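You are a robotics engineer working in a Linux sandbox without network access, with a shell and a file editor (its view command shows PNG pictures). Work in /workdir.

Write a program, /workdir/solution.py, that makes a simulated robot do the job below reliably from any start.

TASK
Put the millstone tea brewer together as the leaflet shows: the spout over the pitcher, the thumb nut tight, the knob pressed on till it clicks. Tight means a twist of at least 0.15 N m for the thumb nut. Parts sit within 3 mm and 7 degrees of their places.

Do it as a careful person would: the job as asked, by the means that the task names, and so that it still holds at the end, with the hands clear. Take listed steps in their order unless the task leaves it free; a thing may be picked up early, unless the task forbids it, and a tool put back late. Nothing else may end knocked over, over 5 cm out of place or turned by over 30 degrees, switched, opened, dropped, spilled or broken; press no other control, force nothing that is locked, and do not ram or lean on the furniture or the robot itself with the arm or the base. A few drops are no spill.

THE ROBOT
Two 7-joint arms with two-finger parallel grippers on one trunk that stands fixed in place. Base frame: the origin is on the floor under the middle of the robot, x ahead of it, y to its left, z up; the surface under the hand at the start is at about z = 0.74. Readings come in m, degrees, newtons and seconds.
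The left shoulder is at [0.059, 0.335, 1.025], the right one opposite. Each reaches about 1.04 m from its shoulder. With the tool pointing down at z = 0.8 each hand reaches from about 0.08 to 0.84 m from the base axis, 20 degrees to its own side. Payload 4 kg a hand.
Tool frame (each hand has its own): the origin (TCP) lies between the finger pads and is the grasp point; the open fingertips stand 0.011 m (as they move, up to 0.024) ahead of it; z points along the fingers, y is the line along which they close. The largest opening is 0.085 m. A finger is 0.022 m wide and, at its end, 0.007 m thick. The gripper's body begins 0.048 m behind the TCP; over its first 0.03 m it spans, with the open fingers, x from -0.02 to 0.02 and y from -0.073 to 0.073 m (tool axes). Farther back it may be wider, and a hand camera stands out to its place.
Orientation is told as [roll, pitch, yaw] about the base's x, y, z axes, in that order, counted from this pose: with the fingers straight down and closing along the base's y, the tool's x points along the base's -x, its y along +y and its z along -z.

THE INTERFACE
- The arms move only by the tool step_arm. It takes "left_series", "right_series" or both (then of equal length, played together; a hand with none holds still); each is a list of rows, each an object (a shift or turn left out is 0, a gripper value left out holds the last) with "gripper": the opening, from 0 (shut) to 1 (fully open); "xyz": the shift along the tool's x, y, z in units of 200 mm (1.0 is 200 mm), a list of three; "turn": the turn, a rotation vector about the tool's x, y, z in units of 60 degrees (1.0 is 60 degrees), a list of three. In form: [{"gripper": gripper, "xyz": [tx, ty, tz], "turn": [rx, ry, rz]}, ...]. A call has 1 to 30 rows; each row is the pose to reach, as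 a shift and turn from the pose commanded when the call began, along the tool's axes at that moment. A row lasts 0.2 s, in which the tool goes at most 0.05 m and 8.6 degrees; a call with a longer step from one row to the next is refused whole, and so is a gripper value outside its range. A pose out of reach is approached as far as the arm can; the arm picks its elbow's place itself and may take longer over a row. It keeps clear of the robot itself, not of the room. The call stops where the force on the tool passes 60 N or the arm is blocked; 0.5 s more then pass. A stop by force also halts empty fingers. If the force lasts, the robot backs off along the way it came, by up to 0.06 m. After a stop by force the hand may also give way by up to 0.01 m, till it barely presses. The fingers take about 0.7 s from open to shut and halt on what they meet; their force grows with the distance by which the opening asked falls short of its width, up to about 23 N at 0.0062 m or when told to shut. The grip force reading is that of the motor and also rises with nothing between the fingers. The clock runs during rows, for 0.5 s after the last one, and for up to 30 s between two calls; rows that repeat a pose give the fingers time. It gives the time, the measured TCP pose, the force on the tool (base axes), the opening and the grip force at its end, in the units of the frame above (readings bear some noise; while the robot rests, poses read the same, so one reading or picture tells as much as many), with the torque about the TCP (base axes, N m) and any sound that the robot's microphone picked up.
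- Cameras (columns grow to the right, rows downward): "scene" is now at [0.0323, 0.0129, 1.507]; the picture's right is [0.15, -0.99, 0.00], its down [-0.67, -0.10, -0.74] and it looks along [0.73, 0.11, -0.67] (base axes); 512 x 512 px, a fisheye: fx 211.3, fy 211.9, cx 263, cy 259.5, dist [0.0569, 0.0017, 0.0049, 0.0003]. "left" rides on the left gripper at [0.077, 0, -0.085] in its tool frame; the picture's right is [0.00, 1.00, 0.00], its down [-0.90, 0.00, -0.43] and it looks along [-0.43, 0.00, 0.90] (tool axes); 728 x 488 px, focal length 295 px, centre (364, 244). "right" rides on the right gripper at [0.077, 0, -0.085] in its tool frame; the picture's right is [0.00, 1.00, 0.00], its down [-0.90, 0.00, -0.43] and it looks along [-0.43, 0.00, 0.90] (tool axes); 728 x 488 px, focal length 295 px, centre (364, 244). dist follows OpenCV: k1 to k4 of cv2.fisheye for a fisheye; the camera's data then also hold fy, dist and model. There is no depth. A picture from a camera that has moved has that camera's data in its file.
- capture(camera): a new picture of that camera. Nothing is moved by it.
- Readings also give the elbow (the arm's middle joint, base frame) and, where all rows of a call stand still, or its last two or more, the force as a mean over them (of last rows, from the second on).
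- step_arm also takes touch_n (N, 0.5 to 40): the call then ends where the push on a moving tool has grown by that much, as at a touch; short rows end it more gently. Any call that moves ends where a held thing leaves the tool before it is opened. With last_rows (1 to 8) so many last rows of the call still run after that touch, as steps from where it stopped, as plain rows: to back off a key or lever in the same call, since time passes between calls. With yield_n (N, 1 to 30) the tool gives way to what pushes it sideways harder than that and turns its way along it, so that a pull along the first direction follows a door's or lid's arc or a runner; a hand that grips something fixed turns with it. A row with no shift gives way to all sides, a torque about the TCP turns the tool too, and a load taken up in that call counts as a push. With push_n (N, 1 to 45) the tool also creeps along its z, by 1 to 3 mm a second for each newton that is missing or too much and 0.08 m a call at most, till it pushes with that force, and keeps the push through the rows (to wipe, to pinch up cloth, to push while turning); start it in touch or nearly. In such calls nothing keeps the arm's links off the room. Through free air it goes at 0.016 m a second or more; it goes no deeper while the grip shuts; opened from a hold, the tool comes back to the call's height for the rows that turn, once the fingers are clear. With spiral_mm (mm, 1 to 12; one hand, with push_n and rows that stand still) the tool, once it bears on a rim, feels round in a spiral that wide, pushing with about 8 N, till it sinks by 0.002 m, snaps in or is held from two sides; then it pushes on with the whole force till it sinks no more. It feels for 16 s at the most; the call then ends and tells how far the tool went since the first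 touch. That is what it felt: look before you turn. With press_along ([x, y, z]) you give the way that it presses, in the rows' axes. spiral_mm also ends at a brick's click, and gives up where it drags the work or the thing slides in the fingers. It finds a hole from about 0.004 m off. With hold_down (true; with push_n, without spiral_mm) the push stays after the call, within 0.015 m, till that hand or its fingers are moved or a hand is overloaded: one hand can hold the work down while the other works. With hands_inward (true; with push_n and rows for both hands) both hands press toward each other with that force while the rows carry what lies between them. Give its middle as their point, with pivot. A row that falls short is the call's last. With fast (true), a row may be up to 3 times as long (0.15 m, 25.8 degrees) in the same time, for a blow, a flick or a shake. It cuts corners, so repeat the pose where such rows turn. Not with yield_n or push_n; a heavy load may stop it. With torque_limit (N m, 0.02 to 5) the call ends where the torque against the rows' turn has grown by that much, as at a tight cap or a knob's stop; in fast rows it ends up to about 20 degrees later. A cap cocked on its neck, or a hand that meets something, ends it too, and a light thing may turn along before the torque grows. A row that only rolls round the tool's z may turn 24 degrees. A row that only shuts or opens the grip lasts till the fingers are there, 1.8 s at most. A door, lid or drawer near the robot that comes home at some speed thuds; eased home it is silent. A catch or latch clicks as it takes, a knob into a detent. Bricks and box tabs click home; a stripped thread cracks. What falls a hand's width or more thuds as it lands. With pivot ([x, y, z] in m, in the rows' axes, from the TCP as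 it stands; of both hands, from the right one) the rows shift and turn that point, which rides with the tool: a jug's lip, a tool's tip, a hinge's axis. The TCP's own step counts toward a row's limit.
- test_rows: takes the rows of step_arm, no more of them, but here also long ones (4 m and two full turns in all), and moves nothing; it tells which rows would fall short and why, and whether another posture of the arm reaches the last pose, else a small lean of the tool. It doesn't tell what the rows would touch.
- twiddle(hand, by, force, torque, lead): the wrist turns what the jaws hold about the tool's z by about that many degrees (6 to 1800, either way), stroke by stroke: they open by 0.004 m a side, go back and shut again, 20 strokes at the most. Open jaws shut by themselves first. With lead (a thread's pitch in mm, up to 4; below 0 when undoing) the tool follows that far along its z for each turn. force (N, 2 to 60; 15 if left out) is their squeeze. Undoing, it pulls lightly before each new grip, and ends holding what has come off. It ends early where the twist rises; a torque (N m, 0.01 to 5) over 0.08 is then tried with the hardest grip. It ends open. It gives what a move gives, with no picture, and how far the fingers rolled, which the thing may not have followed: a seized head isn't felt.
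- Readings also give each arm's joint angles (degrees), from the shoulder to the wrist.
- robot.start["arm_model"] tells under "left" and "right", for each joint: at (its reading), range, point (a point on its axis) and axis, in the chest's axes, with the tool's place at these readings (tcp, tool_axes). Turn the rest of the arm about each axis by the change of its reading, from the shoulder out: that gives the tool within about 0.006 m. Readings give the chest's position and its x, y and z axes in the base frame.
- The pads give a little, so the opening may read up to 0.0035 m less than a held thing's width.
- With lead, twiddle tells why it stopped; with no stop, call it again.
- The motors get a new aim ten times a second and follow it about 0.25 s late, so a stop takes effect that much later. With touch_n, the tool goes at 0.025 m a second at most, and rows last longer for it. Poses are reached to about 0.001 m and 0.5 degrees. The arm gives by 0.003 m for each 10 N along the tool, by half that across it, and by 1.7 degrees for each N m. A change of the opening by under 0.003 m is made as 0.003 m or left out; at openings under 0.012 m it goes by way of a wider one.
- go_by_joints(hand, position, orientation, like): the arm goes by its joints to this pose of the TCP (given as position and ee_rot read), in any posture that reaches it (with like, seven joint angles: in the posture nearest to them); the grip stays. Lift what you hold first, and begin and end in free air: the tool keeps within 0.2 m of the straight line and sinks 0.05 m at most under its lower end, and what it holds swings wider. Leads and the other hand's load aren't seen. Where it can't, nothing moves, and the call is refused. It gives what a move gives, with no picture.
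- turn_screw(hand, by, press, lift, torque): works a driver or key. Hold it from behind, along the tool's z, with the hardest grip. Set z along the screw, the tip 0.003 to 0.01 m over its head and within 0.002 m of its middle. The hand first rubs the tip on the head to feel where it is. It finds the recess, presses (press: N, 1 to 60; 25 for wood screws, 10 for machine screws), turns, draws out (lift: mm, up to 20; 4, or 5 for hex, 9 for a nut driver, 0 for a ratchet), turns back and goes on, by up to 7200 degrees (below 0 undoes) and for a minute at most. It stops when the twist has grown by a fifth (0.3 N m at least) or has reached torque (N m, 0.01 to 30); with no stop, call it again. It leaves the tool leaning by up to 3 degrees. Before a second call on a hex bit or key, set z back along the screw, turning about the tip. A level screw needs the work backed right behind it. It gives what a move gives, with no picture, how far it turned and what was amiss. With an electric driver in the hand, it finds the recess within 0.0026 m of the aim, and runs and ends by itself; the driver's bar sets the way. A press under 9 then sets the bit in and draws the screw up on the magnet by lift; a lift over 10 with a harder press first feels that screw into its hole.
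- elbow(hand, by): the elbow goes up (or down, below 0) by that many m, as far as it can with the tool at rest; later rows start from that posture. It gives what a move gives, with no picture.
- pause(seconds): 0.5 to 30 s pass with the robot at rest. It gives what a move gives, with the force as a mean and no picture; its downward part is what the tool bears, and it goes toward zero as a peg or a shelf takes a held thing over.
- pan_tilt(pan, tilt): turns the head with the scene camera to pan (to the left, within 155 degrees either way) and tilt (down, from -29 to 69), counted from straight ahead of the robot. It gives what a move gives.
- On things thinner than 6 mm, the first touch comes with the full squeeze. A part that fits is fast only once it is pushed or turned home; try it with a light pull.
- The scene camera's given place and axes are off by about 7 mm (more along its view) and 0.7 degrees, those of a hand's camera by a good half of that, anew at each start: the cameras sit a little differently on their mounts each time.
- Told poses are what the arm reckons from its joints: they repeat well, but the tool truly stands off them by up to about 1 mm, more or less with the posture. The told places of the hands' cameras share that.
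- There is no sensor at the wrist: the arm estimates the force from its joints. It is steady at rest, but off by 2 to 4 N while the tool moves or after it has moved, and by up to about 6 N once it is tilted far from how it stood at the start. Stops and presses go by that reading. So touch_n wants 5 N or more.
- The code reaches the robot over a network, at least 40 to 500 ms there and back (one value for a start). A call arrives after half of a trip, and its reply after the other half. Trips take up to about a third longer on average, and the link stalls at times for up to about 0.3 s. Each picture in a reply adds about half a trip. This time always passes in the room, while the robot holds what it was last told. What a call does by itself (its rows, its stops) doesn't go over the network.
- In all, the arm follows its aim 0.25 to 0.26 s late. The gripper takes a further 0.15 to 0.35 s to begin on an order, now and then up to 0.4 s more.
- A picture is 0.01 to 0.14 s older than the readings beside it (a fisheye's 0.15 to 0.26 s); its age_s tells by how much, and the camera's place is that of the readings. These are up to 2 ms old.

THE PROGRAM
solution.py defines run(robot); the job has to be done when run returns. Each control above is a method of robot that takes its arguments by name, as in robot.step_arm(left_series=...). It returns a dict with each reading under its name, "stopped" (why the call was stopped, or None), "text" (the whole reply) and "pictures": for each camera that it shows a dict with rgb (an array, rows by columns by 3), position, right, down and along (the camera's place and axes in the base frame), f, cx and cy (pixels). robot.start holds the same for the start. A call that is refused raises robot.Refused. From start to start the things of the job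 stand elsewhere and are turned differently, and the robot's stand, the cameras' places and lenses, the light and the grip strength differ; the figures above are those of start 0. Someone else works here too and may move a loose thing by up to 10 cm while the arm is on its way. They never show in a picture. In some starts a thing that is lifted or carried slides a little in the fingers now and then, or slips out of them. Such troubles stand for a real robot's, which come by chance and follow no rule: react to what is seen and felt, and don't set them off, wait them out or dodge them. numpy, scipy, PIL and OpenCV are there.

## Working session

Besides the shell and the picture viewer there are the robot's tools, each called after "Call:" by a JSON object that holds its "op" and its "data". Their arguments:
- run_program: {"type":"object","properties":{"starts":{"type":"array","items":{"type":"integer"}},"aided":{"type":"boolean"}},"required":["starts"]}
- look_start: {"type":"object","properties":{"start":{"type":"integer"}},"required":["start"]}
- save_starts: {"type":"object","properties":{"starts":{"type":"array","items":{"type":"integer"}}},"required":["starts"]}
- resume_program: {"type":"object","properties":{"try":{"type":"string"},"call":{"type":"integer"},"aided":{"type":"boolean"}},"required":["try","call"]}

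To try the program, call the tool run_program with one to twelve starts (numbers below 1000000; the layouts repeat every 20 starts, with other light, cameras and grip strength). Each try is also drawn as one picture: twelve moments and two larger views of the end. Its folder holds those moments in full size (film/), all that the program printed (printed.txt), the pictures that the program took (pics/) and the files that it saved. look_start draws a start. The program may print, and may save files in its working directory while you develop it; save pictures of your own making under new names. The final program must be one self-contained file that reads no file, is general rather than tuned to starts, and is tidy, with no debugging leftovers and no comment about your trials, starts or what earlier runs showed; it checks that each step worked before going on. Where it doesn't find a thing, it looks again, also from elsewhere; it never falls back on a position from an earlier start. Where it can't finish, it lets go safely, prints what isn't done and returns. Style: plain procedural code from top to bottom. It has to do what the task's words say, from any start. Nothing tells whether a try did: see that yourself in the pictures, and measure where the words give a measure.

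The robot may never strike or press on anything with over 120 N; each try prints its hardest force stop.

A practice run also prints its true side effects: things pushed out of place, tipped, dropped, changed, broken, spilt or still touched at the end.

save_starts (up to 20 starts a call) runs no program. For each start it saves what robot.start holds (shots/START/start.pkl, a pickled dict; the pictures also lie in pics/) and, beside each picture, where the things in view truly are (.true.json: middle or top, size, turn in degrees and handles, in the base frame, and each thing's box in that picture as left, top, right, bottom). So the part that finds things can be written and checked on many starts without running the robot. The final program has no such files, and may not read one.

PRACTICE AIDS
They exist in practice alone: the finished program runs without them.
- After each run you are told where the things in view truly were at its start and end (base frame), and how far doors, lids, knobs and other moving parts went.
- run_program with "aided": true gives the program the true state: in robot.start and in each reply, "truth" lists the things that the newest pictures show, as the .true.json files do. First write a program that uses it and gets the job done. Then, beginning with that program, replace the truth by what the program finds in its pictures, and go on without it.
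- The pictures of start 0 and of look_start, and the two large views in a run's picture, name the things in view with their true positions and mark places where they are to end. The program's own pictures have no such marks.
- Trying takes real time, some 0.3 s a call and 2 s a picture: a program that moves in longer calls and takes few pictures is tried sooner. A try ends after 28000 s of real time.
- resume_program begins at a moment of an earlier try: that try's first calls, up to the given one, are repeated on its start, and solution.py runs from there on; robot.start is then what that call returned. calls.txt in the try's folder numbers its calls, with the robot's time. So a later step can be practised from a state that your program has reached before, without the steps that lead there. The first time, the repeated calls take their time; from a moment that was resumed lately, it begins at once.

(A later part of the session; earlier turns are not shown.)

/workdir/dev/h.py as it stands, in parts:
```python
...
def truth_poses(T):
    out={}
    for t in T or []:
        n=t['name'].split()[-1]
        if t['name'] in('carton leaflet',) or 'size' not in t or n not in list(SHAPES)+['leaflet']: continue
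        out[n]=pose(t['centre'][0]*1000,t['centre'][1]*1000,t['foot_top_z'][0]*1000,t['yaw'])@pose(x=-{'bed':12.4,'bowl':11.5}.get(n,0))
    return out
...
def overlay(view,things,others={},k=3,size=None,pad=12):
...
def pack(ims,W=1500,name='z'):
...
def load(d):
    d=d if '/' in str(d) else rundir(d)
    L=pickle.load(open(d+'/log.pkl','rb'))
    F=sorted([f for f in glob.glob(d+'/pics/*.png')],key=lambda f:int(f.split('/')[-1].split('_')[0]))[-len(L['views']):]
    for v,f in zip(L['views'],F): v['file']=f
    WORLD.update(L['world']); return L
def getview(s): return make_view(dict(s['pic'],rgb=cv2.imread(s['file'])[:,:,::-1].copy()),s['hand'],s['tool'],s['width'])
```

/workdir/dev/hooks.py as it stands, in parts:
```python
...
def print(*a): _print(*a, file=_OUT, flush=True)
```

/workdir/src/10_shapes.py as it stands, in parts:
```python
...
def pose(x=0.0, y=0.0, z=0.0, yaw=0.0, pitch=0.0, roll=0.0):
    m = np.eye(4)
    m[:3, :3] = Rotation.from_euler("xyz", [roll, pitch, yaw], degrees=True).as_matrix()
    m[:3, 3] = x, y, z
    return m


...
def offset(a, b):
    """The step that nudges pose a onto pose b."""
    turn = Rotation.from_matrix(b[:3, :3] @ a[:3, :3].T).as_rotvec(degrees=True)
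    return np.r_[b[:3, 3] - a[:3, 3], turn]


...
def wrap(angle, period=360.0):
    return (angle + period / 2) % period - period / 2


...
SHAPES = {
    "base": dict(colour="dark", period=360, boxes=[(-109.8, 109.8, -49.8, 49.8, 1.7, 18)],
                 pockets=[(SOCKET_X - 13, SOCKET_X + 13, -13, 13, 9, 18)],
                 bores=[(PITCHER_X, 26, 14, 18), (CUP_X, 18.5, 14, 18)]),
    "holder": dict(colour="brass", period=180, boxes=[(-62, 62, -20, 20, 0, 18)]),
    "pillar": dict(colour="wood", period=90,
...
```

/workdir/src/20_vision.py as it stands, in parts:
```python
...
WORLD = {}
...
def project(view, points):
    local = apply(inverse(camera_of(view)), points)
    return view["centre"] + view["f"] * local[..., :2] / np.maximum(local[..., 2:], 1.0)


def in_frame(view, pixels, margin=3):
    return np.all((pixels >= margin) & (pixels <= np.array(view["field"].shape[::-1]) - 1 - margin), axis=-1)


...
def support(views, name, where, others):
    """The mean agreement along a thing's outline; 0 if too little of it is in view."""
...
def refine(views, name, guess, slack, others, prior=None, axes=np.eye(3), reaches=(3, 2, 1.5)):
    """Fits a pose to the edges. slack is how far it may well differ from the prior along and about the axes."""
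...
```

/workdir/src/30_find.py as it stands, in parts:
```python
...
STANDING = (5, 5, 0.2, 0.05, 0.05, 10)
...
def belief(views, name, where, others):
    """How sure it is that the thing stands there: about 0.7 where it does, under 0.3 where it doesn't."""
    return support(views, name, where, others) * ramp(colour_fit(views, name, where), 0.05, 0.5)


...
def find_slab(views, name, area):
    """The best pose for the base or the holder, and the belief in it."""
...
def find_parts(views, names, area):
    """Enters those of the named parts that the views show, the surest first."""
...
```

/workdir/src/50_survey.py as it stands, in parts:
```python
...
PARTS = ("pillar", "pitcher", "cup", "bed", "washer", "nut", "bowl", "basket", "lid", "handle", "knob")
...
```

```bash
cd /workdir && cat src/40_motion.py src/50_survey.py; cat /tmp/main.py; cat dev/hooks.py dev/h.py dev/ed.py dev/tab.py
```

```text
# ---------------------------------------------------------------- moving the arms

DOWN = np.diag([-1.0, 1.0, -1.0, 1.0])
SIDE = {"left": 1, "right": -1}
FULL_OPENING = 85.0
HIGH = 1090.0
WRIST_LENGTH, ARM_REACH = 310.0, 724.0


class Trouble(Exception):
    """A step did not work."""


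def call(control, **arguments):
    """Runs one of the robot's controls and keeps its readings."""
    WORLD["last"] = getattr(WORLD["robot"], control)(**arguments)
    return WORLD["last"]


def tool_of(hand):
    roll, pitch, yaw = WORLD["last"][hand + "_ee_rot"]
    return pose(*1000 * np.array(WORLD["last"][hand + "_position"]), yaw, pitch, roll) @ DOWN


def width_of(hand):
    return 1000 * WORLD["last"][hand + "_grip_width"]


def upright(x, y, z, yaw):
    """The tool pose with the fingers straight down."""
    return pose(x, y, z, yaw) @ DOWN


def look(hand):
    call("pause", seconds=0.5)
    picture = WORLD["robot"].capture(camera=hand)["pictures"][hand]
    return make_view(picture, hand, tool_of(hand), width_of(hand))


def row_for(start, goal):
    shift, turn = offset(start, goal).reshape(2, 3) @ start[:3, :3]
    return {"xyz": (shift / 200).tolist(), "turn": (turn / 60).tolist()}


def follow(hand, poses, **options):
    """Moves through the poses, one a row. Returns the last reply; a stop ends the way."""
    for first in range(0, len(poses), 20):
        start = tool_of(hand)
        rows = [row_for(start, goal) for goal in poses[first:first + 20]]
        reply = call("step_arm", **{hand + "_series": rows}, **options)
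        if reply["stopped"] or "out of reach" in reply["text"]:
            break
    return reply


def between(start, goal, step=30.0, yaw_turn=None):
    """Poses from start to goal, at most step mm and 7 degrees apart, turning about the vertical by yaw_turn."""
    yaw_turn = wrap(yaw_of(goal) - yaw_of(start)) if yaw_turn is None else yaw_turn
    spin = np.r_[np.zeros(5), yaw_turn]
    rest = offset(start, nudged(goal, -spin))
    count = int(max(np.linalg.norm(rest[:3]) / step, (abs(yaw_turn) + np.linalg.norm(rest[3:])) / 7)) + 1
    return [nudged(nudged(start, rest * k / count), spin * k / count) for k in range(1, count + 1)]


def move(hand, goal, step=30.0, **options):
    return follow(hand, between(tool_of(hand), goal, step), **options)


def set_opening(hand, width):
    row = {"gripper": float(np.clip(width / FULL_OPENING, 0, 1))}
    return call("step_arm", **{hand + "_series": [row, row]})


def shoulder_of(hand):
    return np.array([59.0, 335.0 * SIDE[hand], 1025.0])


def bearing_of(hand, tool):
    x, y, _ = apply(tool, [0, 0, -WRIST_LENGTH]) - shoulder_of(hand)
    return np.degrees(np.arctan2(y, x))


def winding(hand, tool):
    """How far the wrist is wound from the middle of its range at this tool pose."""
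    return wrap(yaw_of(tool) - bearing_of(hand, tool) - 150 * SIDE[hand])


def winding_now(hand):
    by_joint = -SIDE[hand] * WORLD["last"][hand + "_joint angles"][6]
    return by_joint + wrap(winding(hand, tool_of(hand)) - by_joint)


def spare_reach(hand, tool):
    """By how many mm the tool pose lies within the arm's reach and the bend of its wrist."""
    to_wrist = apply(tool, [0, 0, -WRIST_LENGTH]) - shoulder_of(hand)
    span = np.linalg.norm(to_wrist)
    forearm = np.degrees(np.arccos(np.clip((span ** 2 + 314 ** 2 - 421 ** 2) / (2 * 314 * span), -1, 1)))
    bend = np.degrees(np.arccos(np.clip(to_wrist @ tool[:3, 2] / span, -1, 1))) - forearm
    return min(ARM_REACH - span, span - 275, 5 * (108 - bend))


def obstacles(without=()):
    """Points on everything that the hand has to keep off."""
    held = [load["name"] for load in WORLD["load"].values()]
    clouds = [apply(where, SHAPES[name]["hull"][::2]) for name, where in WORLD["things"].items()
              if name not in without and name not in held]
    return np.vstack(clouds + WORLD["scenery"])


def clearance(tool, boxes, cloud):
    """The least distance between boxes that ride with the tool and a cloud of points, up to 50 mm."""
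    boxes, points = np.array(boxes, float), apply(inverse(tool), cloud)
    low, high = boxes[:, 0::2], boxes[:, 1::2]
    points = points[np.all((points > low.min(0) - 50) & (points < high.max(0) + 50), axis=1), None]
    gaps = np.maximum(low - points, points - high)
    return (np.linalg.norm(np.maximum(gaps, 0), axis=2) + np.minimum(gaps.max(2), 0)).min(initial=50.0)


def hand_boxes(width, load=None):
    boxes = finger_boxes(width) + PALM_BOXES + WRIST_BOXES
    if load:
        points = apply(load["grip"], SHAPES[load["name"]]["hull"])
        boxes.append(np.c_[points.min(0), points.max(0)].ravel())
    return boxes


def routes(hand, goal):
    """Ways to the goal: up, across and down, ever higher, and with the turn made ever nearer to the robot."""
    start = tool_of(hand)
    turn = winding(hand, goal) + bearing_of(hand, goal) - winding_now(hand) - bearing_of(hand, start)
    step = 25.0 if hand in WORLD["load"] else 40.0
    low, high = sorted([start[2, 3], goal[2, 3]])
    for back in (None, 0, 70, 140):
        for z in np.r_[np.arange(high, max(high + 1, 1060), 20), np.arange(high - 20, low - 20, -20)]:
            a, b = at_height(start, max(z, start[2, 3])), at_height(goal, max(z, goal[2, 3]))
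            if back is None:
                across = between(a, b, step, turn)
            else:
                via = (a[:3, 3] + b[:3, 3]) / 2 - back * WORLD["facing"][:3, 0]
                c, d = (at_height(pose(*(via - m[:3, 3])) @ m, max(z, high)) for m in (a, b))
                across = between(a, c, step) + between(c, d, step, turn) + between(d, b, step)
            yield between(start, a, 20), across, between(b, goal, 20)


def travel(hand, goal):
    """Takes the hand, and what it holds, to the goal without touching anything."""
    make_room(hand)
    boxes, cloud = hand_boxes(width_of(hand), WORLD["load"].get(hand)), obstacles()
    at_ends = min(clearance(tool_of(hand), boxes, cloud), clearance(goal, boxes, cloud), 8)
    for up, across, down in routes(hand, goal):
        if (all(spare_reach(hand, m) > -3 for m in up[-1:] + across + down)
                and all(clearance(m, boxes, cloud) > (12 if apart(m, goal) > 30 < apart(m, up[0]) else at_ends - 1)
                        for m in across)):
            reply = follow(hand, up + across + down)
            if reply["stopped"] or np.abs(offset(tool_of(hand), goal)).max() > 6:
                raise Trouble(f"the {hand} hand did not arrive: {reply['stopped'] or 'out of reach'}")
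            return
    raise Trouble(f"the {hand} hand has no clear way")


def rest_pose(hand):
    return upright(270, 520 * SIDE[hand], HIGH, 90 * SIDE[hand])


def make_room(hand):
    """Only one hand is over the table at a time: the other goes to rest at its side."""
    other = WORLD["working"]
    if other not in (hand, None):
        travel(other, rest_pose(other))
    WORLD["working"] = hand


def viewpoint(point, height, yaw, behind=30.0):
    """The tool pose, that high over a point, whose camera stands that far short of the point."""
    return upright(*point[:2], point[2] + height, yaw) @ pose(x=behind - 77)


def can_stand(hand, tool, margin=15.0):
    boxes = hand_boxes(width_of(hand), WORLD["load"].get(hand))
    return spare_reach(hand, tool) > 0 and clearance(tool, boxes, obstacles()) > margin


# ---------------------------------------------------------------- looking over the table

PARTS = ("pillar", "pitcher", "cup", "bed", "washer", "nut", "bowl", "basket", "lid", "handle", "knob")


def find_base():
    """Looks down from above the leaflet's top till the base and the leaflet's plane are found."""
    views = []
    for hand in HANDS:
        move(hand, at_height(tool_of(hand), HIGH - 20))
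    for spots in ([(450, 200), (400, 0)], [(330, 100), (520, 300), (400, 420)]):
        for hand in reversed(HANDS):
            for x, y in spots[:1] if hand == "right" and not views else spots:
                travel(hand, upright(x, y * SIDE[hand] - (100 if hand == "right" else 0), HIGH, 0))
                views.append(look(hand))
        base, sure = find_slab(views, "base", WORK_AREA)
        if sure > 0.45:
            break
    else:
        raise Trouble("the base is not in sight")
    leaflet, _ = find_leaflet(views, base)
    face = [(-4, y, z) for y in np.arange(-700, 500, 10) for z in np.linspace(0, LEAFLET_LENGTH + 6, 30)]
    WORLD["scenery"].append(apply(leaflet, face))
    WORLD["facing"] = pose(*base[:3, 3], yaw_of(leaflet))
    WORLD["things"]["base"] = base


def tour(hand):
    """Views of the base and what stands round it, from several sides; they also calibrate the hand's camera."""
    facing, views = WORLD["facing"], []
    for x, y, yaw in ((-60, 170, 0), (-60, 0, 0), (-60, -170, 20), (-20, -150, 90), (-70, -60, 180), (-50, 120, 250)):
        spot, yaw = apply(facing, [x, y * SIDE[hand], 0]), yaw_of(facing) + yaw * SIDE[hand]
        inward = unit(np.r_[[380, 100 * SIDE[hand]] - spot[:2], 0])
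        tools = (viewpoint(spot + pull * inward, 190, yaw, behind=60) for pull in range(0, 300, 20))
        tool = next((t for t in tools if can_stand(hand, t, 25) and spare_reach(hand, t) > 25), None)
        if tool is not None:
            travel(hand, tool)
            views.append(look(hand))
    placed = {"base": WORLD["things"]["base"]}
    calibrate(hand, views, placed)
    WORLD["things"].update(placed)
    WORLD["calibrated"].add(hand)
    return views


def begin(robot):
    for shape in SHAPES.values():
        prepare_shape(shape)
    WORLD.update(robot=robot, last=robot.start, mount={hand: np.eye(4) for hand in HANDS}, calibrated=set(),
                 things={}, load={}, scenery=[np.zeros((0, 3))], facing=np.eye(4), working=None, done=[])
def run(robot):
    begin(robot); find_base(); dbg(WORLD['things']['base'],WORLD['facing']); tour('left'); dbg(WORLD['things']['base'],_TRUTH['base'],offset(np.eye(4),WORLD['mount']['left']))


# ======== development hooks
import pickle as _pk, time as _time, traceback as _tb
np.set_printoptions(suppress=True, linewidth=200, precision=2)
_LOG = dict(views=[], calls=[], marks=[])
_TRUTH = {}
def _truth(r):
    for t in r.get('truth') or []:
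        n = t['name'].split()[-1]
        if n in SHAPES and 'size' in t: _TRUTH[n] = t
_call = call
def call(control, **a):
    r = _call(control, **a); _truth(r); _LOG['n'] = _LOG.get('n', 0) + 1
    extra = [l for l in r['text'].split('\n') if not l.startswith(('left_', 'right_', 'chest', 'head', 'clock', 'left joints', 'right joints'))]
    _LOG['calls'].append((_LOG['n'], control, {k: v for k, v in a.items() if 'series' not in k}, {k: v for k, v in r.items() if k not in ('pictures',)}))
    if extra:
        h = WORLD['working'] or 'left'
        print('   #%d' % _LOG['n'], control, {k: v for k, v in a.items() if 'series' not in k}, r[h + '_position'], r[h + '_wrist_force'], r[h + '_wrist_torque'], r[h + '_grip_width'], ' | '.join(extra).replace("; the commanded pose now lies on the row's line, as far along as the tool got", '').replace('the force on the tool changed by as much as was asked', 'touch'))
    return r
def look(hand):
    call("pause", seconds=0.5)
    r = WORLD["robot"].capture(camera=hand); _truth(r); _LOG['n'] += 1
    pic = r["pictures"][hand]
    _LOG['views'].append(dict(n=_LOG['n'], pic={k: v for k, v in pic.items() if k != 'rgb'}, hand=hand, tool=tool_of(hand), width=width_of(hand), truth=r.get('truth'),
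        tag='<'.join(f.name for f in _tb.extract_stack()[-2:-5:-1]), things=dict(WORLD['things']), load={h: dict(l) for h, l in WORLD['load'].items()}, mount=dict(WORLD['mount']), done=list(WORLD['done'])))
    return make_view(pic, hand, tool_of(hand), width_of(hand))
def dbg(*a):
    print('#%d v%d' % (_LOG.get('n', 0), len(_LOG['views']) - 1), *[np.r_[x[:3, 3], yaw_of(x), tilt_of(x)] if getattr(x, 'shape', 0) == (4, 4) else round(float(x), 2) if isinstance(x, (float, np.floating)) else x for x in a])
def mark(tag):
    _LOG['marks'].append((tag, _LOG.get('n', 0), _pk.dumps({k: v for k, v in WORLD.items() if k not in ('robot', 'last')}))); dbg('MARK', tag, WORLD['last']['clock'])
_run = run
def run(robot):
    _truth(robot.start); t = _time.time()
    try: _run(robot)
    finally:
        _LOG['world'] = {k: v for k, v in WORLD.items() if k not in ('robot', 'last')}
        _pk.dump(_LOG, open('log.pkl', 'wb')); _OUT.close(); _print('real', round(_time.time() - t), 'cpu', round(_time.process_time()), 'done', len(WORLD['done']))
_OUT = open('dbg.txt', 'w'); _print = print
def print(*a): _print(*a, file=_OUT, flush=True)
import glob,pickle,time,sys
for f in sorted(glob.glob('/workdir/src/*.py')): exec(compile(open(f).read(),f,'exec'))
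np.set_printoptions(suppress=True,linewidth=200,precision=2)
for s in SHAPES.values(): prepare_shape(s)
WORLD['mount']={h:np.eye(4) for h in HANDS}
def truth_poses(T):
    out={}
    for t in T or []:
        n=t['name'].split()[-1]
        if t['name'] in('carton leaflet',) or 'size' not in t or n not in list(SHAPES)+['leaflet']: continue
        out[n]=pose(t['centre'][0]*1000,t['centre'][1]*1000,t['foot_top_z'][0]*1000,t['yaw'])@pose(x=-{'bed':12.4,'bowl':11.5}.get(n,0))
    return out
def shot_view(s):
    m=np.eye(4); m[:3,:3]=s['pose'][1]; m[:3,3]=s['pose'][0]*1000
    return make_view(s['pic'],s['hand'],m,s['width']*1000)
def overlay(view,things,others={},k=3,size=None,pad=12):
    O=[(n,)+outline(view,n,w,{**others,**things}) for n,w in things.items()]
    px=np.vstack([project(view,apply(w,SHAPES[n]['hull'])) for n,w in things.items()])
    lo=np.clip(px.min(0)-pad,0,[700,460]).astype(int); hi=np.clip(px.max(0)+pad,lo+20,[728,488]).astype(int)
    if size: k=size/max(hi-lo)
    m=cv2.resize((255*(view['rgb'][lo[1]:hi[1],lo[0]:hi[0],::-1]/255)**.75).astype('u1'),None,fx=k,fy=k,interpolation=cv2.INTER_CUBIC)
    for n,P,N in O:
        if not len(P): continue
        p=project(view,P); a=agreement(view,p[None],N)[0]
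        for q,g in zip(p,a): cv2.circle(m,tuple(np.round(((q-lo+.5)*k-.5)*8).astype(int).tolist()),6 if k>1.5 else 1,(0,255,0) if g>.4 else (0,0,255),-1,cv2.LINE_8,3)
    return m[::-1,::-1].copy()
def pack(ims,W=1500,name='z'):
    rows=[[]]
    for m in ims:
        if sum(q.shape[1] for q in rows[-1])+m.shape[1]>W: rows.append([])
        rows[-1].append(m)
    out=[]
    for r in rows:
        o=np.zeros((max(q.shape[0] for q in r),W,3),'u1'); x=0
        for q in r: o[:q.shape[0],x:x+q.shape[1]]=q; x+=q.shape[1]
        out.append(o)
    cv2.imwrite(f'/workdir/pics/{name}.png',np.vstack(out))
def dbg(*a): print(*[np.r_[x[:3, 3], yaw_of(x), tilt_of(x)] if getattr(x, 'shape', 0) == (4, 4) else round(float(x), 2) if isinstance(x, (float, np.floating)) else x for x in a])
def rundir(k): return glob.glob(f'/workdir/runs/{int(k):03d}_*')[0]
def load(d):
    d=d if '/' in str(d) else rundir(d)
    L=pickle.load(open(d+'/log.pkl','rb'))
    F=sorted([f for f in glob.glob(d+'/pics/*.png')],key=lambda f:int(f.split('/')[-1].split('_')[0]))[-len(L['views']):]
    for v,f in zip(L['views'],F): v['file']=f
    WORLD.update(L['world']); return L
def getview(s): return make_view(dict(s['pic'],rgb=cv2.imread(s['file'])[:,:,::-1].copy()),s['hand'],s['tool'],s['width'])
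def sub(f,*pairs):
    import glob
    f=glob.glob(f'/workdir/src/{f}*.py')[0] if '/' not in f else f
    s=open(f).read()
    for a,b in zip(pairs[::2],pairs[1::2]):
        assert s.count(a)==1,(s.count(a),a)
        s=s.replace(a,b)
    open(f,'w').write(s)
def fn(f,name,text):
    import glob,re
    f=glob.glob(f'/workdir/src/{f}*.py')[0]
    s=open(f).read()
    m=re.search(r'^def '+name+r'\(.*?(?=\n\n\n|\n*\Z)',s,re.S|re.M); assert m,name
    s=s[:m.start()]+text.strip('\n')+s[m.end():] if text.strip() else s[:m.start()].rstrip('\n')+s[m.end():]
    open(f,'w').write(s)
import json,pickle,glob,numpy as np
def things(s):
    T={}
    for c in ['scene','left','right']:
        for t in json.load(open(f'/workdir/shots/{s}/pics/000_{c}.true.json'))['things']: T[t['name']]=t
    return T
if __name__=='__main__':
    A=[things(s) for s in range(20)]
    names=sorted({n for T in A for n in T})
    for n in names:
        print(n)
        for s,T in enumerate(A):
            if n in T:
                t=T[n]; print('  ',s,t['centre'],t['size'],t['yaw'],t['tilt'],{k:v for k,v in t.items() if k not in('name','centre','size','yaw','tilt','box','foot_top_z')} or '')
```

```bash
cd /workdir && cat src/*.py /tmp/main.py dev/hooks.py > solution.py && python3 -c "import ast;ast.parse(open('solution.py').read())"
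```

```text
(no output)
```

Call:
{"op": "run_program", "data": {"starts": [0,1,6], "aided": true}}

```text
start 0: the program ran to its end; ended at 45 s after 31 calls; force stops 0; side effects: none; picture: runs/011_start0/film.png
truly, at the start (base frame, m): brewer base middle [0.609, 0.209, 0.749], turned 84.0 degrees; brewer pillar middle [0.592, 0.382, 0.788], turned -86.0 degrees; brewer pitcher middle [0.664, 0.419, 0.764], turned -160.0 degrees; brewer cup middle [0.429, -0.102, 0.754], turned -57.0 degrees; spouted mill bed middle [0.461, 0.381, 0.75], turned 63.0 degrees; nylon washer middle [0.45, 0.269, 0.768], turned 90.0 degrees; millstone bowl middle [0.629, 0.024, 0.771], turned -159.0 degrees; crank handle middle [0.382, 0.164, 0.766], turned -123.0 degrees; infuser basket middle [0.451, 0.102, 0.758], turned 68.0 degrees; millstone lid middle [0.549, -0.077, 0.752], turned 84.0 degrees; thumb nut middle [0.646, 0.233, 0.764], turned -99.0 degrees; lid knob middle [0.51, 0.021, 0.75], turned 69.0 degrees; parts holder middle [0.451, 0.227, 0.757], turned -90.0 degrees; oolong packet middle [0.535, -0.22, 0.757], turned -86.0 degrees; boxed cup pair middle [0.435, -0.22, 0.759], turned -90.0 degrees; boxed caddy middle [0.635, -0.22, 0.76], turned -86.0 degrees
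truly, at the end (base frame, m): brewer base middle [0.609, 0.209, 0.749], turned 84.0 degrees; brewer pillar middle [0.592, 0.382, 0.788], turned -86.0 degrees; brewer pitcher middle [0.664, 0.419, 0.764], turned -160.0 degrees; brewer cup middle [0.429, -0.102, 0.754], turned -57.0 degrees; spouted mill bed middle [0.461, 0.381, 0.75], turned 63.0 degrees; nylon washer middle [0.45, 0.269, 0.768], turned 90.0 degrees; millstone bowl middle [0.629, 0.024, 0.771], turned -159.0 degrees; crank handle middle [0.382, 0.164, 0.766], turned -123.0 degrees; infuser basket middle [0.451, 0.102, 0.758], turned 68.0 degrees; millstone lid middle [0.549, -0.077, 0.752], turned 84.0 degrees; thumb nut middle [0.646, 0.233, 0.764], turned -99.0 degrees; lid knob middle [0.51, 0.021, 0.75], turned 69.0 degrees; parts holder middle [0.451, 0.227, 0.757], turned -90.0 degrees; brewer leaflet middle [0.775, 0.205, 0.886], turned -90.0 degrees; shipping carton back bottom flap middle [0.451, -0.565, 0.751], turned to 0.0 degrees (shut 90.0, open 0.0); shipping carton front bottom flap middle [0.451, -0.425, 0.742], turned to 0.0 degrees (shut 90.0, open 0.0)
truly, parts that move: shipping carton left bottom flap turns from 90 (shut) to 0 (open) degrees: 0 at the start, 0 to 0 on the way, 0 at the end; shipping carton back bottom flap turns from 90 (shut) to 0 (open) degrees: 0 at the start, 0 to 0 on the way, 0 at the end; shipping carton front bottom flap turns from 90 (shut) to 0 (open) degrees: 0 at the start, 0 to 0 on the way, 0 at the end
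real 36 cpu 2 done 0

start 1: the program ran to its end; ended at 48 s after 32 calls; force stops 0; side effects: none; picture: runs/011_start1/film.png
truly, at the start (base frame, m): brewer base middle [0.514, 0.036, 0.749], turned -37.0 degrees; brewer pillar middle [0.475, 0.243, 0.788], turned -151.0 degrees; brewer pitcher middle [0.416, 0.168, 0.764], turned -61.0 degrees; brewer cup middle [0.654, 0.061, 0.754], turned -47.0 degrees; spouted mill bed middle [0.303, 0.111, 0.75], turned 22.0 degrees; nylon washer middle [0.443, -0.053, 0.768], turned 120.0 degrees; millstone bowl middle [0.693, -0.035, 0.771], turned 133.0 degrees; crank handle middle [0.603, 0.085, 0.766], turned -133.0 degrees; infuser basket middle [0.637, -0.207, 0.758], turned -42.0 degrees; millstone lid middle [0.715, -0.137, 0.752], turned 44.0 degrees; thumb nut middle [0.34, 0.154, 0.746], turned -30.0 degrees; lid knob middle [0.359, 0.196, 0.75], turned -35.0 degrees; brewer leaflet middle [0.686, 0.198, 0.886], turned -45.0 degrees; parts holder middle [0.464, -0.09, 0.757], turned -60.0 degrees; boxed cup pair middle [0.746, -0.343, 0.759], turned -45.0 degrees; oolong packet middle [0.817, -0.272, 0.757], turned -41.0 degrees
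truly, at the end (base frame, m): brewer base middle [0.514, 0.036, 0.749], turned -37.0 degrees; brewer pillar middle [0.475, 0.243, 0.788], turned -151.0 degrees; brewer pitcher middle [0.416, 0.168, 0.764], turned -61.0 degrees; brewer cup middle [0.654, 0.061, 0.754], turned -47.0 degrees; spouted mill bed middle [0.303, 0.111, 0.75], turned 22.0 degrees; nylon washer middle [0.443, -0.053, 0.768], turned 120.0 degrees; millstone bowl middle [0.693, -0.035, 0.771], turned 133.0 degrees; crank handle middle [0.603, 0.085, 0.766], turned -133.0 degrees; infuser basket middle [0.637, -0.207, 0.758], turned -42.0 degrees; millstone lid middle [0.715, -0.137, 0.752], turned 44.0 degrees; thumb nut middle [0.34, 0.154, 0.746], turned -30.0 degrees; lid knob middle [0.359, 0.196, 0.75], turned -35.0 degrees; parts holder middle [0.464, -0.09, 0.757], turned -60.0 degrees; brewer leaflet middle [0.686, 0.198, 0.886], turned -45.0 degrees
real 39 cpu 2 done 0

start 6: the program ran to its end; ended at 52 s after 30 calls; force stops 0; side effects: none; picture: runs/011_start6/film.png
truly, at the start (base frame, m): brewer base middle [0.459, 0.028, 0.749], turned -94.0 degrees; brewer pillar middle [0.487, 0.181, 0.788], turned 0.0 degrees; brewer pitcher middle [0.503, 0.274, 0.764], turned 121.0 degrees; brewer cup middle [0.562, -0.102, 0.754], turned 88.0 degrees; spouted mill bed middle [0.347, 0.242, 0.75], turned 80.0 degrees; nylon washer middle [0.308, 0.109, 0.768], turned 102.0 degrees; millstone bowl middle [0.526, -0.225, 0.771], turned -124.0 degrees; crank handle middle [0.371, 0.138, 0.766], turned -13.0 degrees; infuser basket middle [0.321, -0.054, 0.758], turned 83.0 degrees; millstone lid middle [0.367, -0.15, 0.752], turned 1.0 degrees; thumb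 nut middle [0.429, 0.28, 0.746], turned -22.0 degrees; lid knob middle [0.418, -0.233, 0.75], turned -3.0 degrees; brewer leaflet middle [0.671, 0.031, 0.886], turned -90.0 degrees; boxed caddy middle [0.535, -0.37, 0.76], turned -86.0 degrees; oolong packet middle [0.435, -0.37, 0.757], turned -86.0 degrees; boxed cup pair middle [0.335, -0.37, 0.759], turned -90.0 degrees
truly, at the end (base frame, m): brewer base middle [0.459, 0.028, 0.749], turned -94.0 degrees; brewer pillar middle [0.487, 0.181, 0.788], turned 0.0 degrees; brewer pitcher middle [0.503, 0.274, 0.764], turned 121.0 degrees; brewer cup middle [0.562, -0.102, 0.754], turned 88.0 degrees; spouted mill bed middle [0.347, 0.242, 0.75], turned 80.0 degrees; nylon washer middle [0.308, 0.109, 0.768], turned 102.0 degrees; millstone bowl middle [0.526, -0.225, 0.771], turned -124.0 degrees; crank handle middle [0.371, 0.138, 0.766], turned -13.0 degrees; infuser basket middle [0.321, -0.054, 0.758], turned 83.0 degrees; millstone lid middle [0.367, -0.15, 0.752], turned 1.0 degrees; thumb nut middle [0.429, 0.28, 0.746], turned -22.0 degrees; lid knob middle [0.418, -0.233, 0.75], turned -3.0 degrees; parts holder middle [0.317, 0.068, 0.757], turned -78.0 degrees; brewer leaflet middle [0.671, 0.031, 0.886], turned -90.0 degrees; shipping carton left bottom flap middle [0.355, -0.545, 0.748], turned to 0.0 degrees (shut 90.0, open 0.0); shipping carton front bottom flap middle [0.351, -0.575, 0.742], turned to 0.0 degrees (shut 90.0, open 0.0)
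truly, parts that move: shipping carton left bottom flap turns from 90 (shut) to 0 (open) degrees: 0 at the start, 0 to 0 on the way, 0 at the end; shipping carton front bottom flap turns from 90 (shut) to 0 (open) degrees: 0 at the start, 0 to 0 on the way, 0 at the end
real 40 cpu 2 done 0
```

```bash
cd /workdir; for d in runs/011*; do cat $d/dbg.txt; done; cat > dev/t5.py <<'E'
exec(open('/workdir/dev/h.py').read())
L=load(sys.argv[1])
ims=[cv2.resize(cv2.imread(v['file']),None,fx=.68,fy=.68,interpolation=cv2.INTER_AREA)[::-1,::-1] for v in L['views']]
pack(ims)
E
python3 dev/t5.py runs/011_start0
```

```text
#12 v2 [603. 204. 740.  84.   0.] [603. 204. 740.  -0.   0.]
#31 v8 [608.57 209.09 740.    84.     0.  ] {'name': 'brewer base', 'centre': [0.609, 0.209, 0.749], 'size': [0.22, 0.1, 0.018], 'yaw': 84.0, 'tilt': 0, 'foot_top_z': [0.74, 0.758]} [-0.63 -1.8  -5.59 -0.18  0.19 -0.02]
#12 v2 [516.  36. 740. -36.   0.] [516.  36. 740.  46.   0.]
#32 v8 [513.77  36.82 740.   -36.51   0.  ] {'name': 'brewer base', 'centre': [0.514, 0.036, 0.749], 'size': [0.22, 0.1, 0.018], 'yaw': -37.0, 'tilt': 0, 'foot_top_z': [0.74, 0.758]} [ 1.36  1.08 -1.37  0.03 -0.25  0.27]
#12 v2 [453.  27. 740. -93.   0.] [453.  27. 740.   1.   0.]
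#30 v8 [458.75  28.19 740.   -93.99   0.  ] {'name': 'brewer base', 'centre': [0.459, 0.028, 0.749], 'size': [0.22, 0.1, 0.018], 'yaw': -94.0, 'tilt': 0, 'foot_top_z': [0.74, 0.758]} [-1.89  2.87  1.33  0.01  0.37 -0.22]
```

View /workdir/pics/z.png

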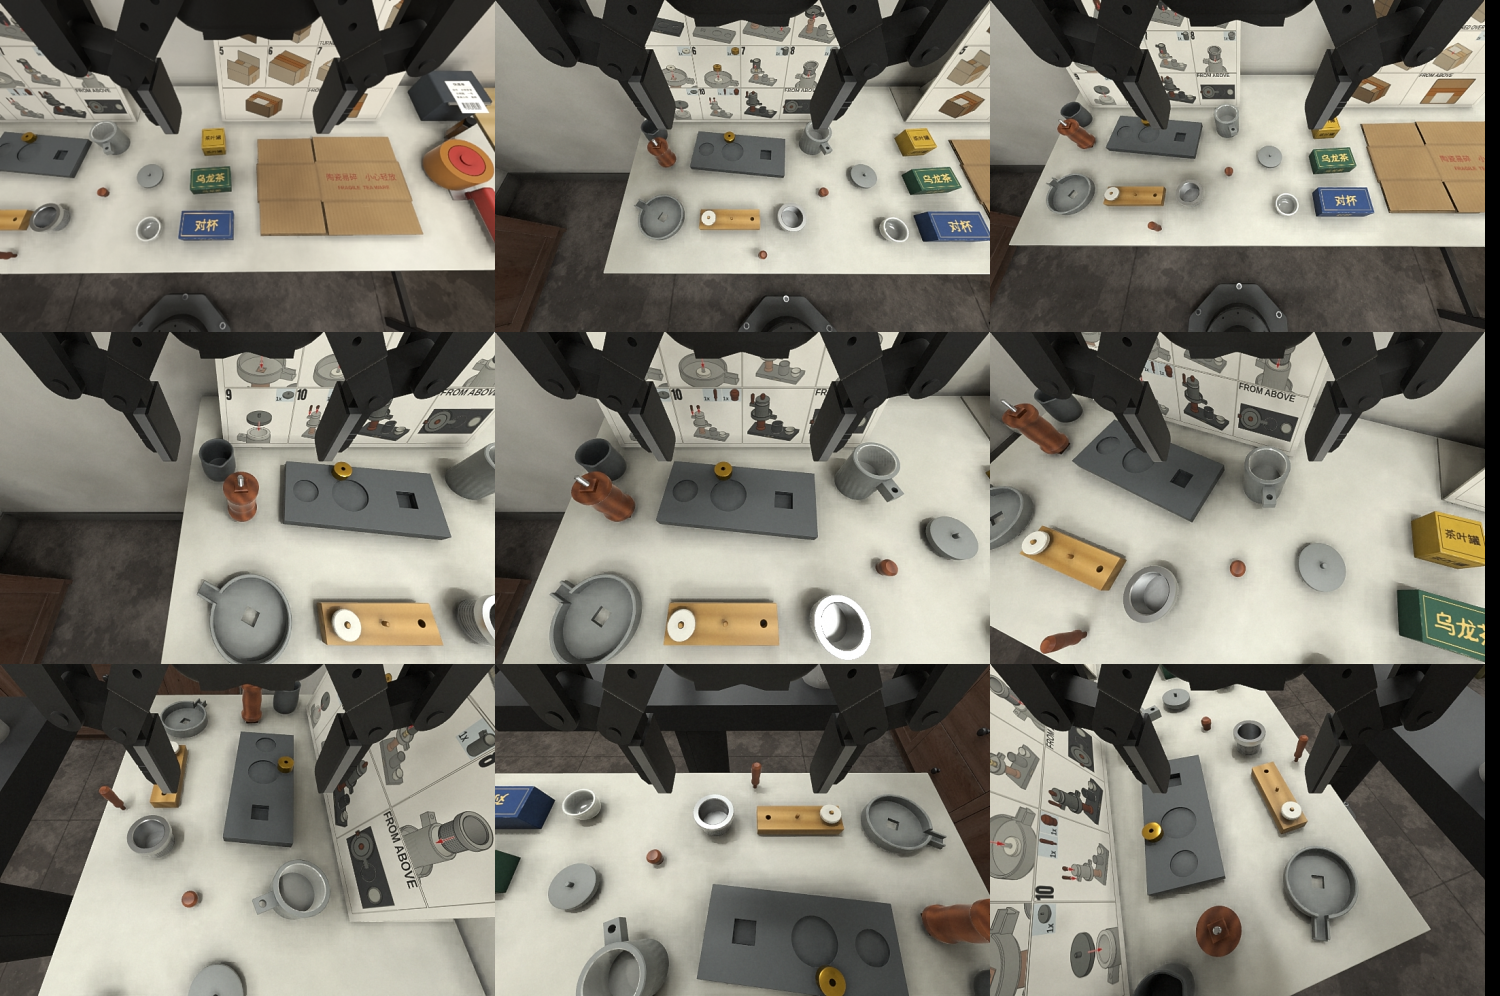

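```bash
cd /workdir && cat > dev/t6.py <<'E'
exec(open('/workdir/dev/h.py').read())
for d in sys.argv[1:]:
    L=load(d); T={}
    for v in L['views']: T.update(truth_poses(v['truth']))
    V=[getview(v) for v in L['views'] if v['hand']=='left']
    t=time.time()
    c=WORLD['things']['base'][:2,3]
    area=(c[0]-300,c[0]+250,c[1]-380,c[1]+330)
    h,s=find_slab(V,'holder',area); h=refine(V,'holder',h,STANDING,{}); WORLD['things']['holder']=h
    print(d,'holder',round(s,2),offset(T['holder'],h)[:3])
    find_parts(V,PARTS,area); th=WORLD['things']
    out=[]
    for n in PARTS:
        if n not in th: out.append(n+' MISSING'); continue
        e=offset(T[n],th[n]); out.append('%s %.2f %.1f%s'%(n,belief(V,n,th[n],th),np.linalg.norm(e[:3]),' %.0f°'%wrap(e[5],SHAPES[n]['period']) if SHAPES[n]['period'] else ''))
    print('  ',' | '.join(out),round(time.time()-t,1))
E
python3 dev/t6.py runs/011_*
```

```text
runs/011_start0 holder 0.85 [-0.53 -0.15  0.09]
   pillar 0.63 0.7 -2° | pitcher 0.82 0.6 3° | cup 0.69 2.8 | bed 0.74 0.3 1° | washer 0.89 0.4 | nut 0.84 0.5 | bowl 0.73 0.7 0° | basket 0.70 0.1 | lid 0.69 0.4 | handle 0.81 0.6 | knob 0.81 0.4 11.6
runs/011_start1 holder 0.88 [-0.2   0.45  0.01]
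   pillar 0.64 1.3 2° | pitcher 0.85 0.9 1° | cup 0.66 2.1 | bed 0.70 0.5 3° | washer 0.89 0.2 | nut 0.86 0.4 | bowl 0.72 0.4 -125° | basket 0.74 0.3 | lid 0.67 0.7 | handle 0.72 0.5 | knob 0.78 0.9 11.1
runs/011_start6 holder 0.82 [-0.13 -0.26  0.06]
   pillar 0.66 0.5 -0° | pitcher 0.89 0.7 2° | cup 0.86 0.4 | bed 0.77 0.2 0° | washer 0.90 0.4 | nut 0.84 0.2 | bowl 0.79 0.4 1° | basket 0.76 0.8 | lid 0.69 0.1 | handle 0.81 0.8 | knob 0.82 0.6 12.2
```

```bash
cd /workdir && cat > dev/t7.py <<'E'
exec(open('/workdir/dev/h.py').read())
ims=[]
for d,n in (('runs/011_start1','bowl'),('runs/011_start0','cup')):
    L=load(d); T={}
    for v in L['views']: T.update(truth_poses(v['truth']))
    V=[getview(v) for v in L['views'] if v['hand']=='left']
    print([ (a,round(support(V,n,T[n]@pose(yaw=a),{}),2)) for a in range(0,360,15)] if n=='bowl' else support(V,n,T[n],{}))
    for v in V:
        if in_frame(v,project(v,T[n][:3,3])): ims.append(overlay(v,{n:T[n]},size=240))
pack(ims)
E
python3 dev/t7.py
```

```text
[(0, np.float64(0.77)), (15, np.float64(0.62)), (30, np.float64(0.57)), (45, np.float64(0.53)), (60, np.float64(0.52)), (75, np.float64(0.51)), (90, np.float64(0.49)), (105, np.float64(0.5)), (120, np.float64(0.51)), (135, np.float64(0.53)), (150, np.float64(0.56)), (165, np.float64(0.61)), (180, np.float64(0.62)), (195, np.float64(0.65)), (210, np.float64(0.68)), (225, np.float64(0.71)), (240, np.float64(0.7)), (255, np.float64(0.68)), (270, np.float64(0.66)), (285, np.float64(0.63)), (300, np.float64(0.62)), (315, np.float64(0.61)), (330, np.float64(0.6)), (345, np.float64(0.61))]
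0.8307792368412651
```

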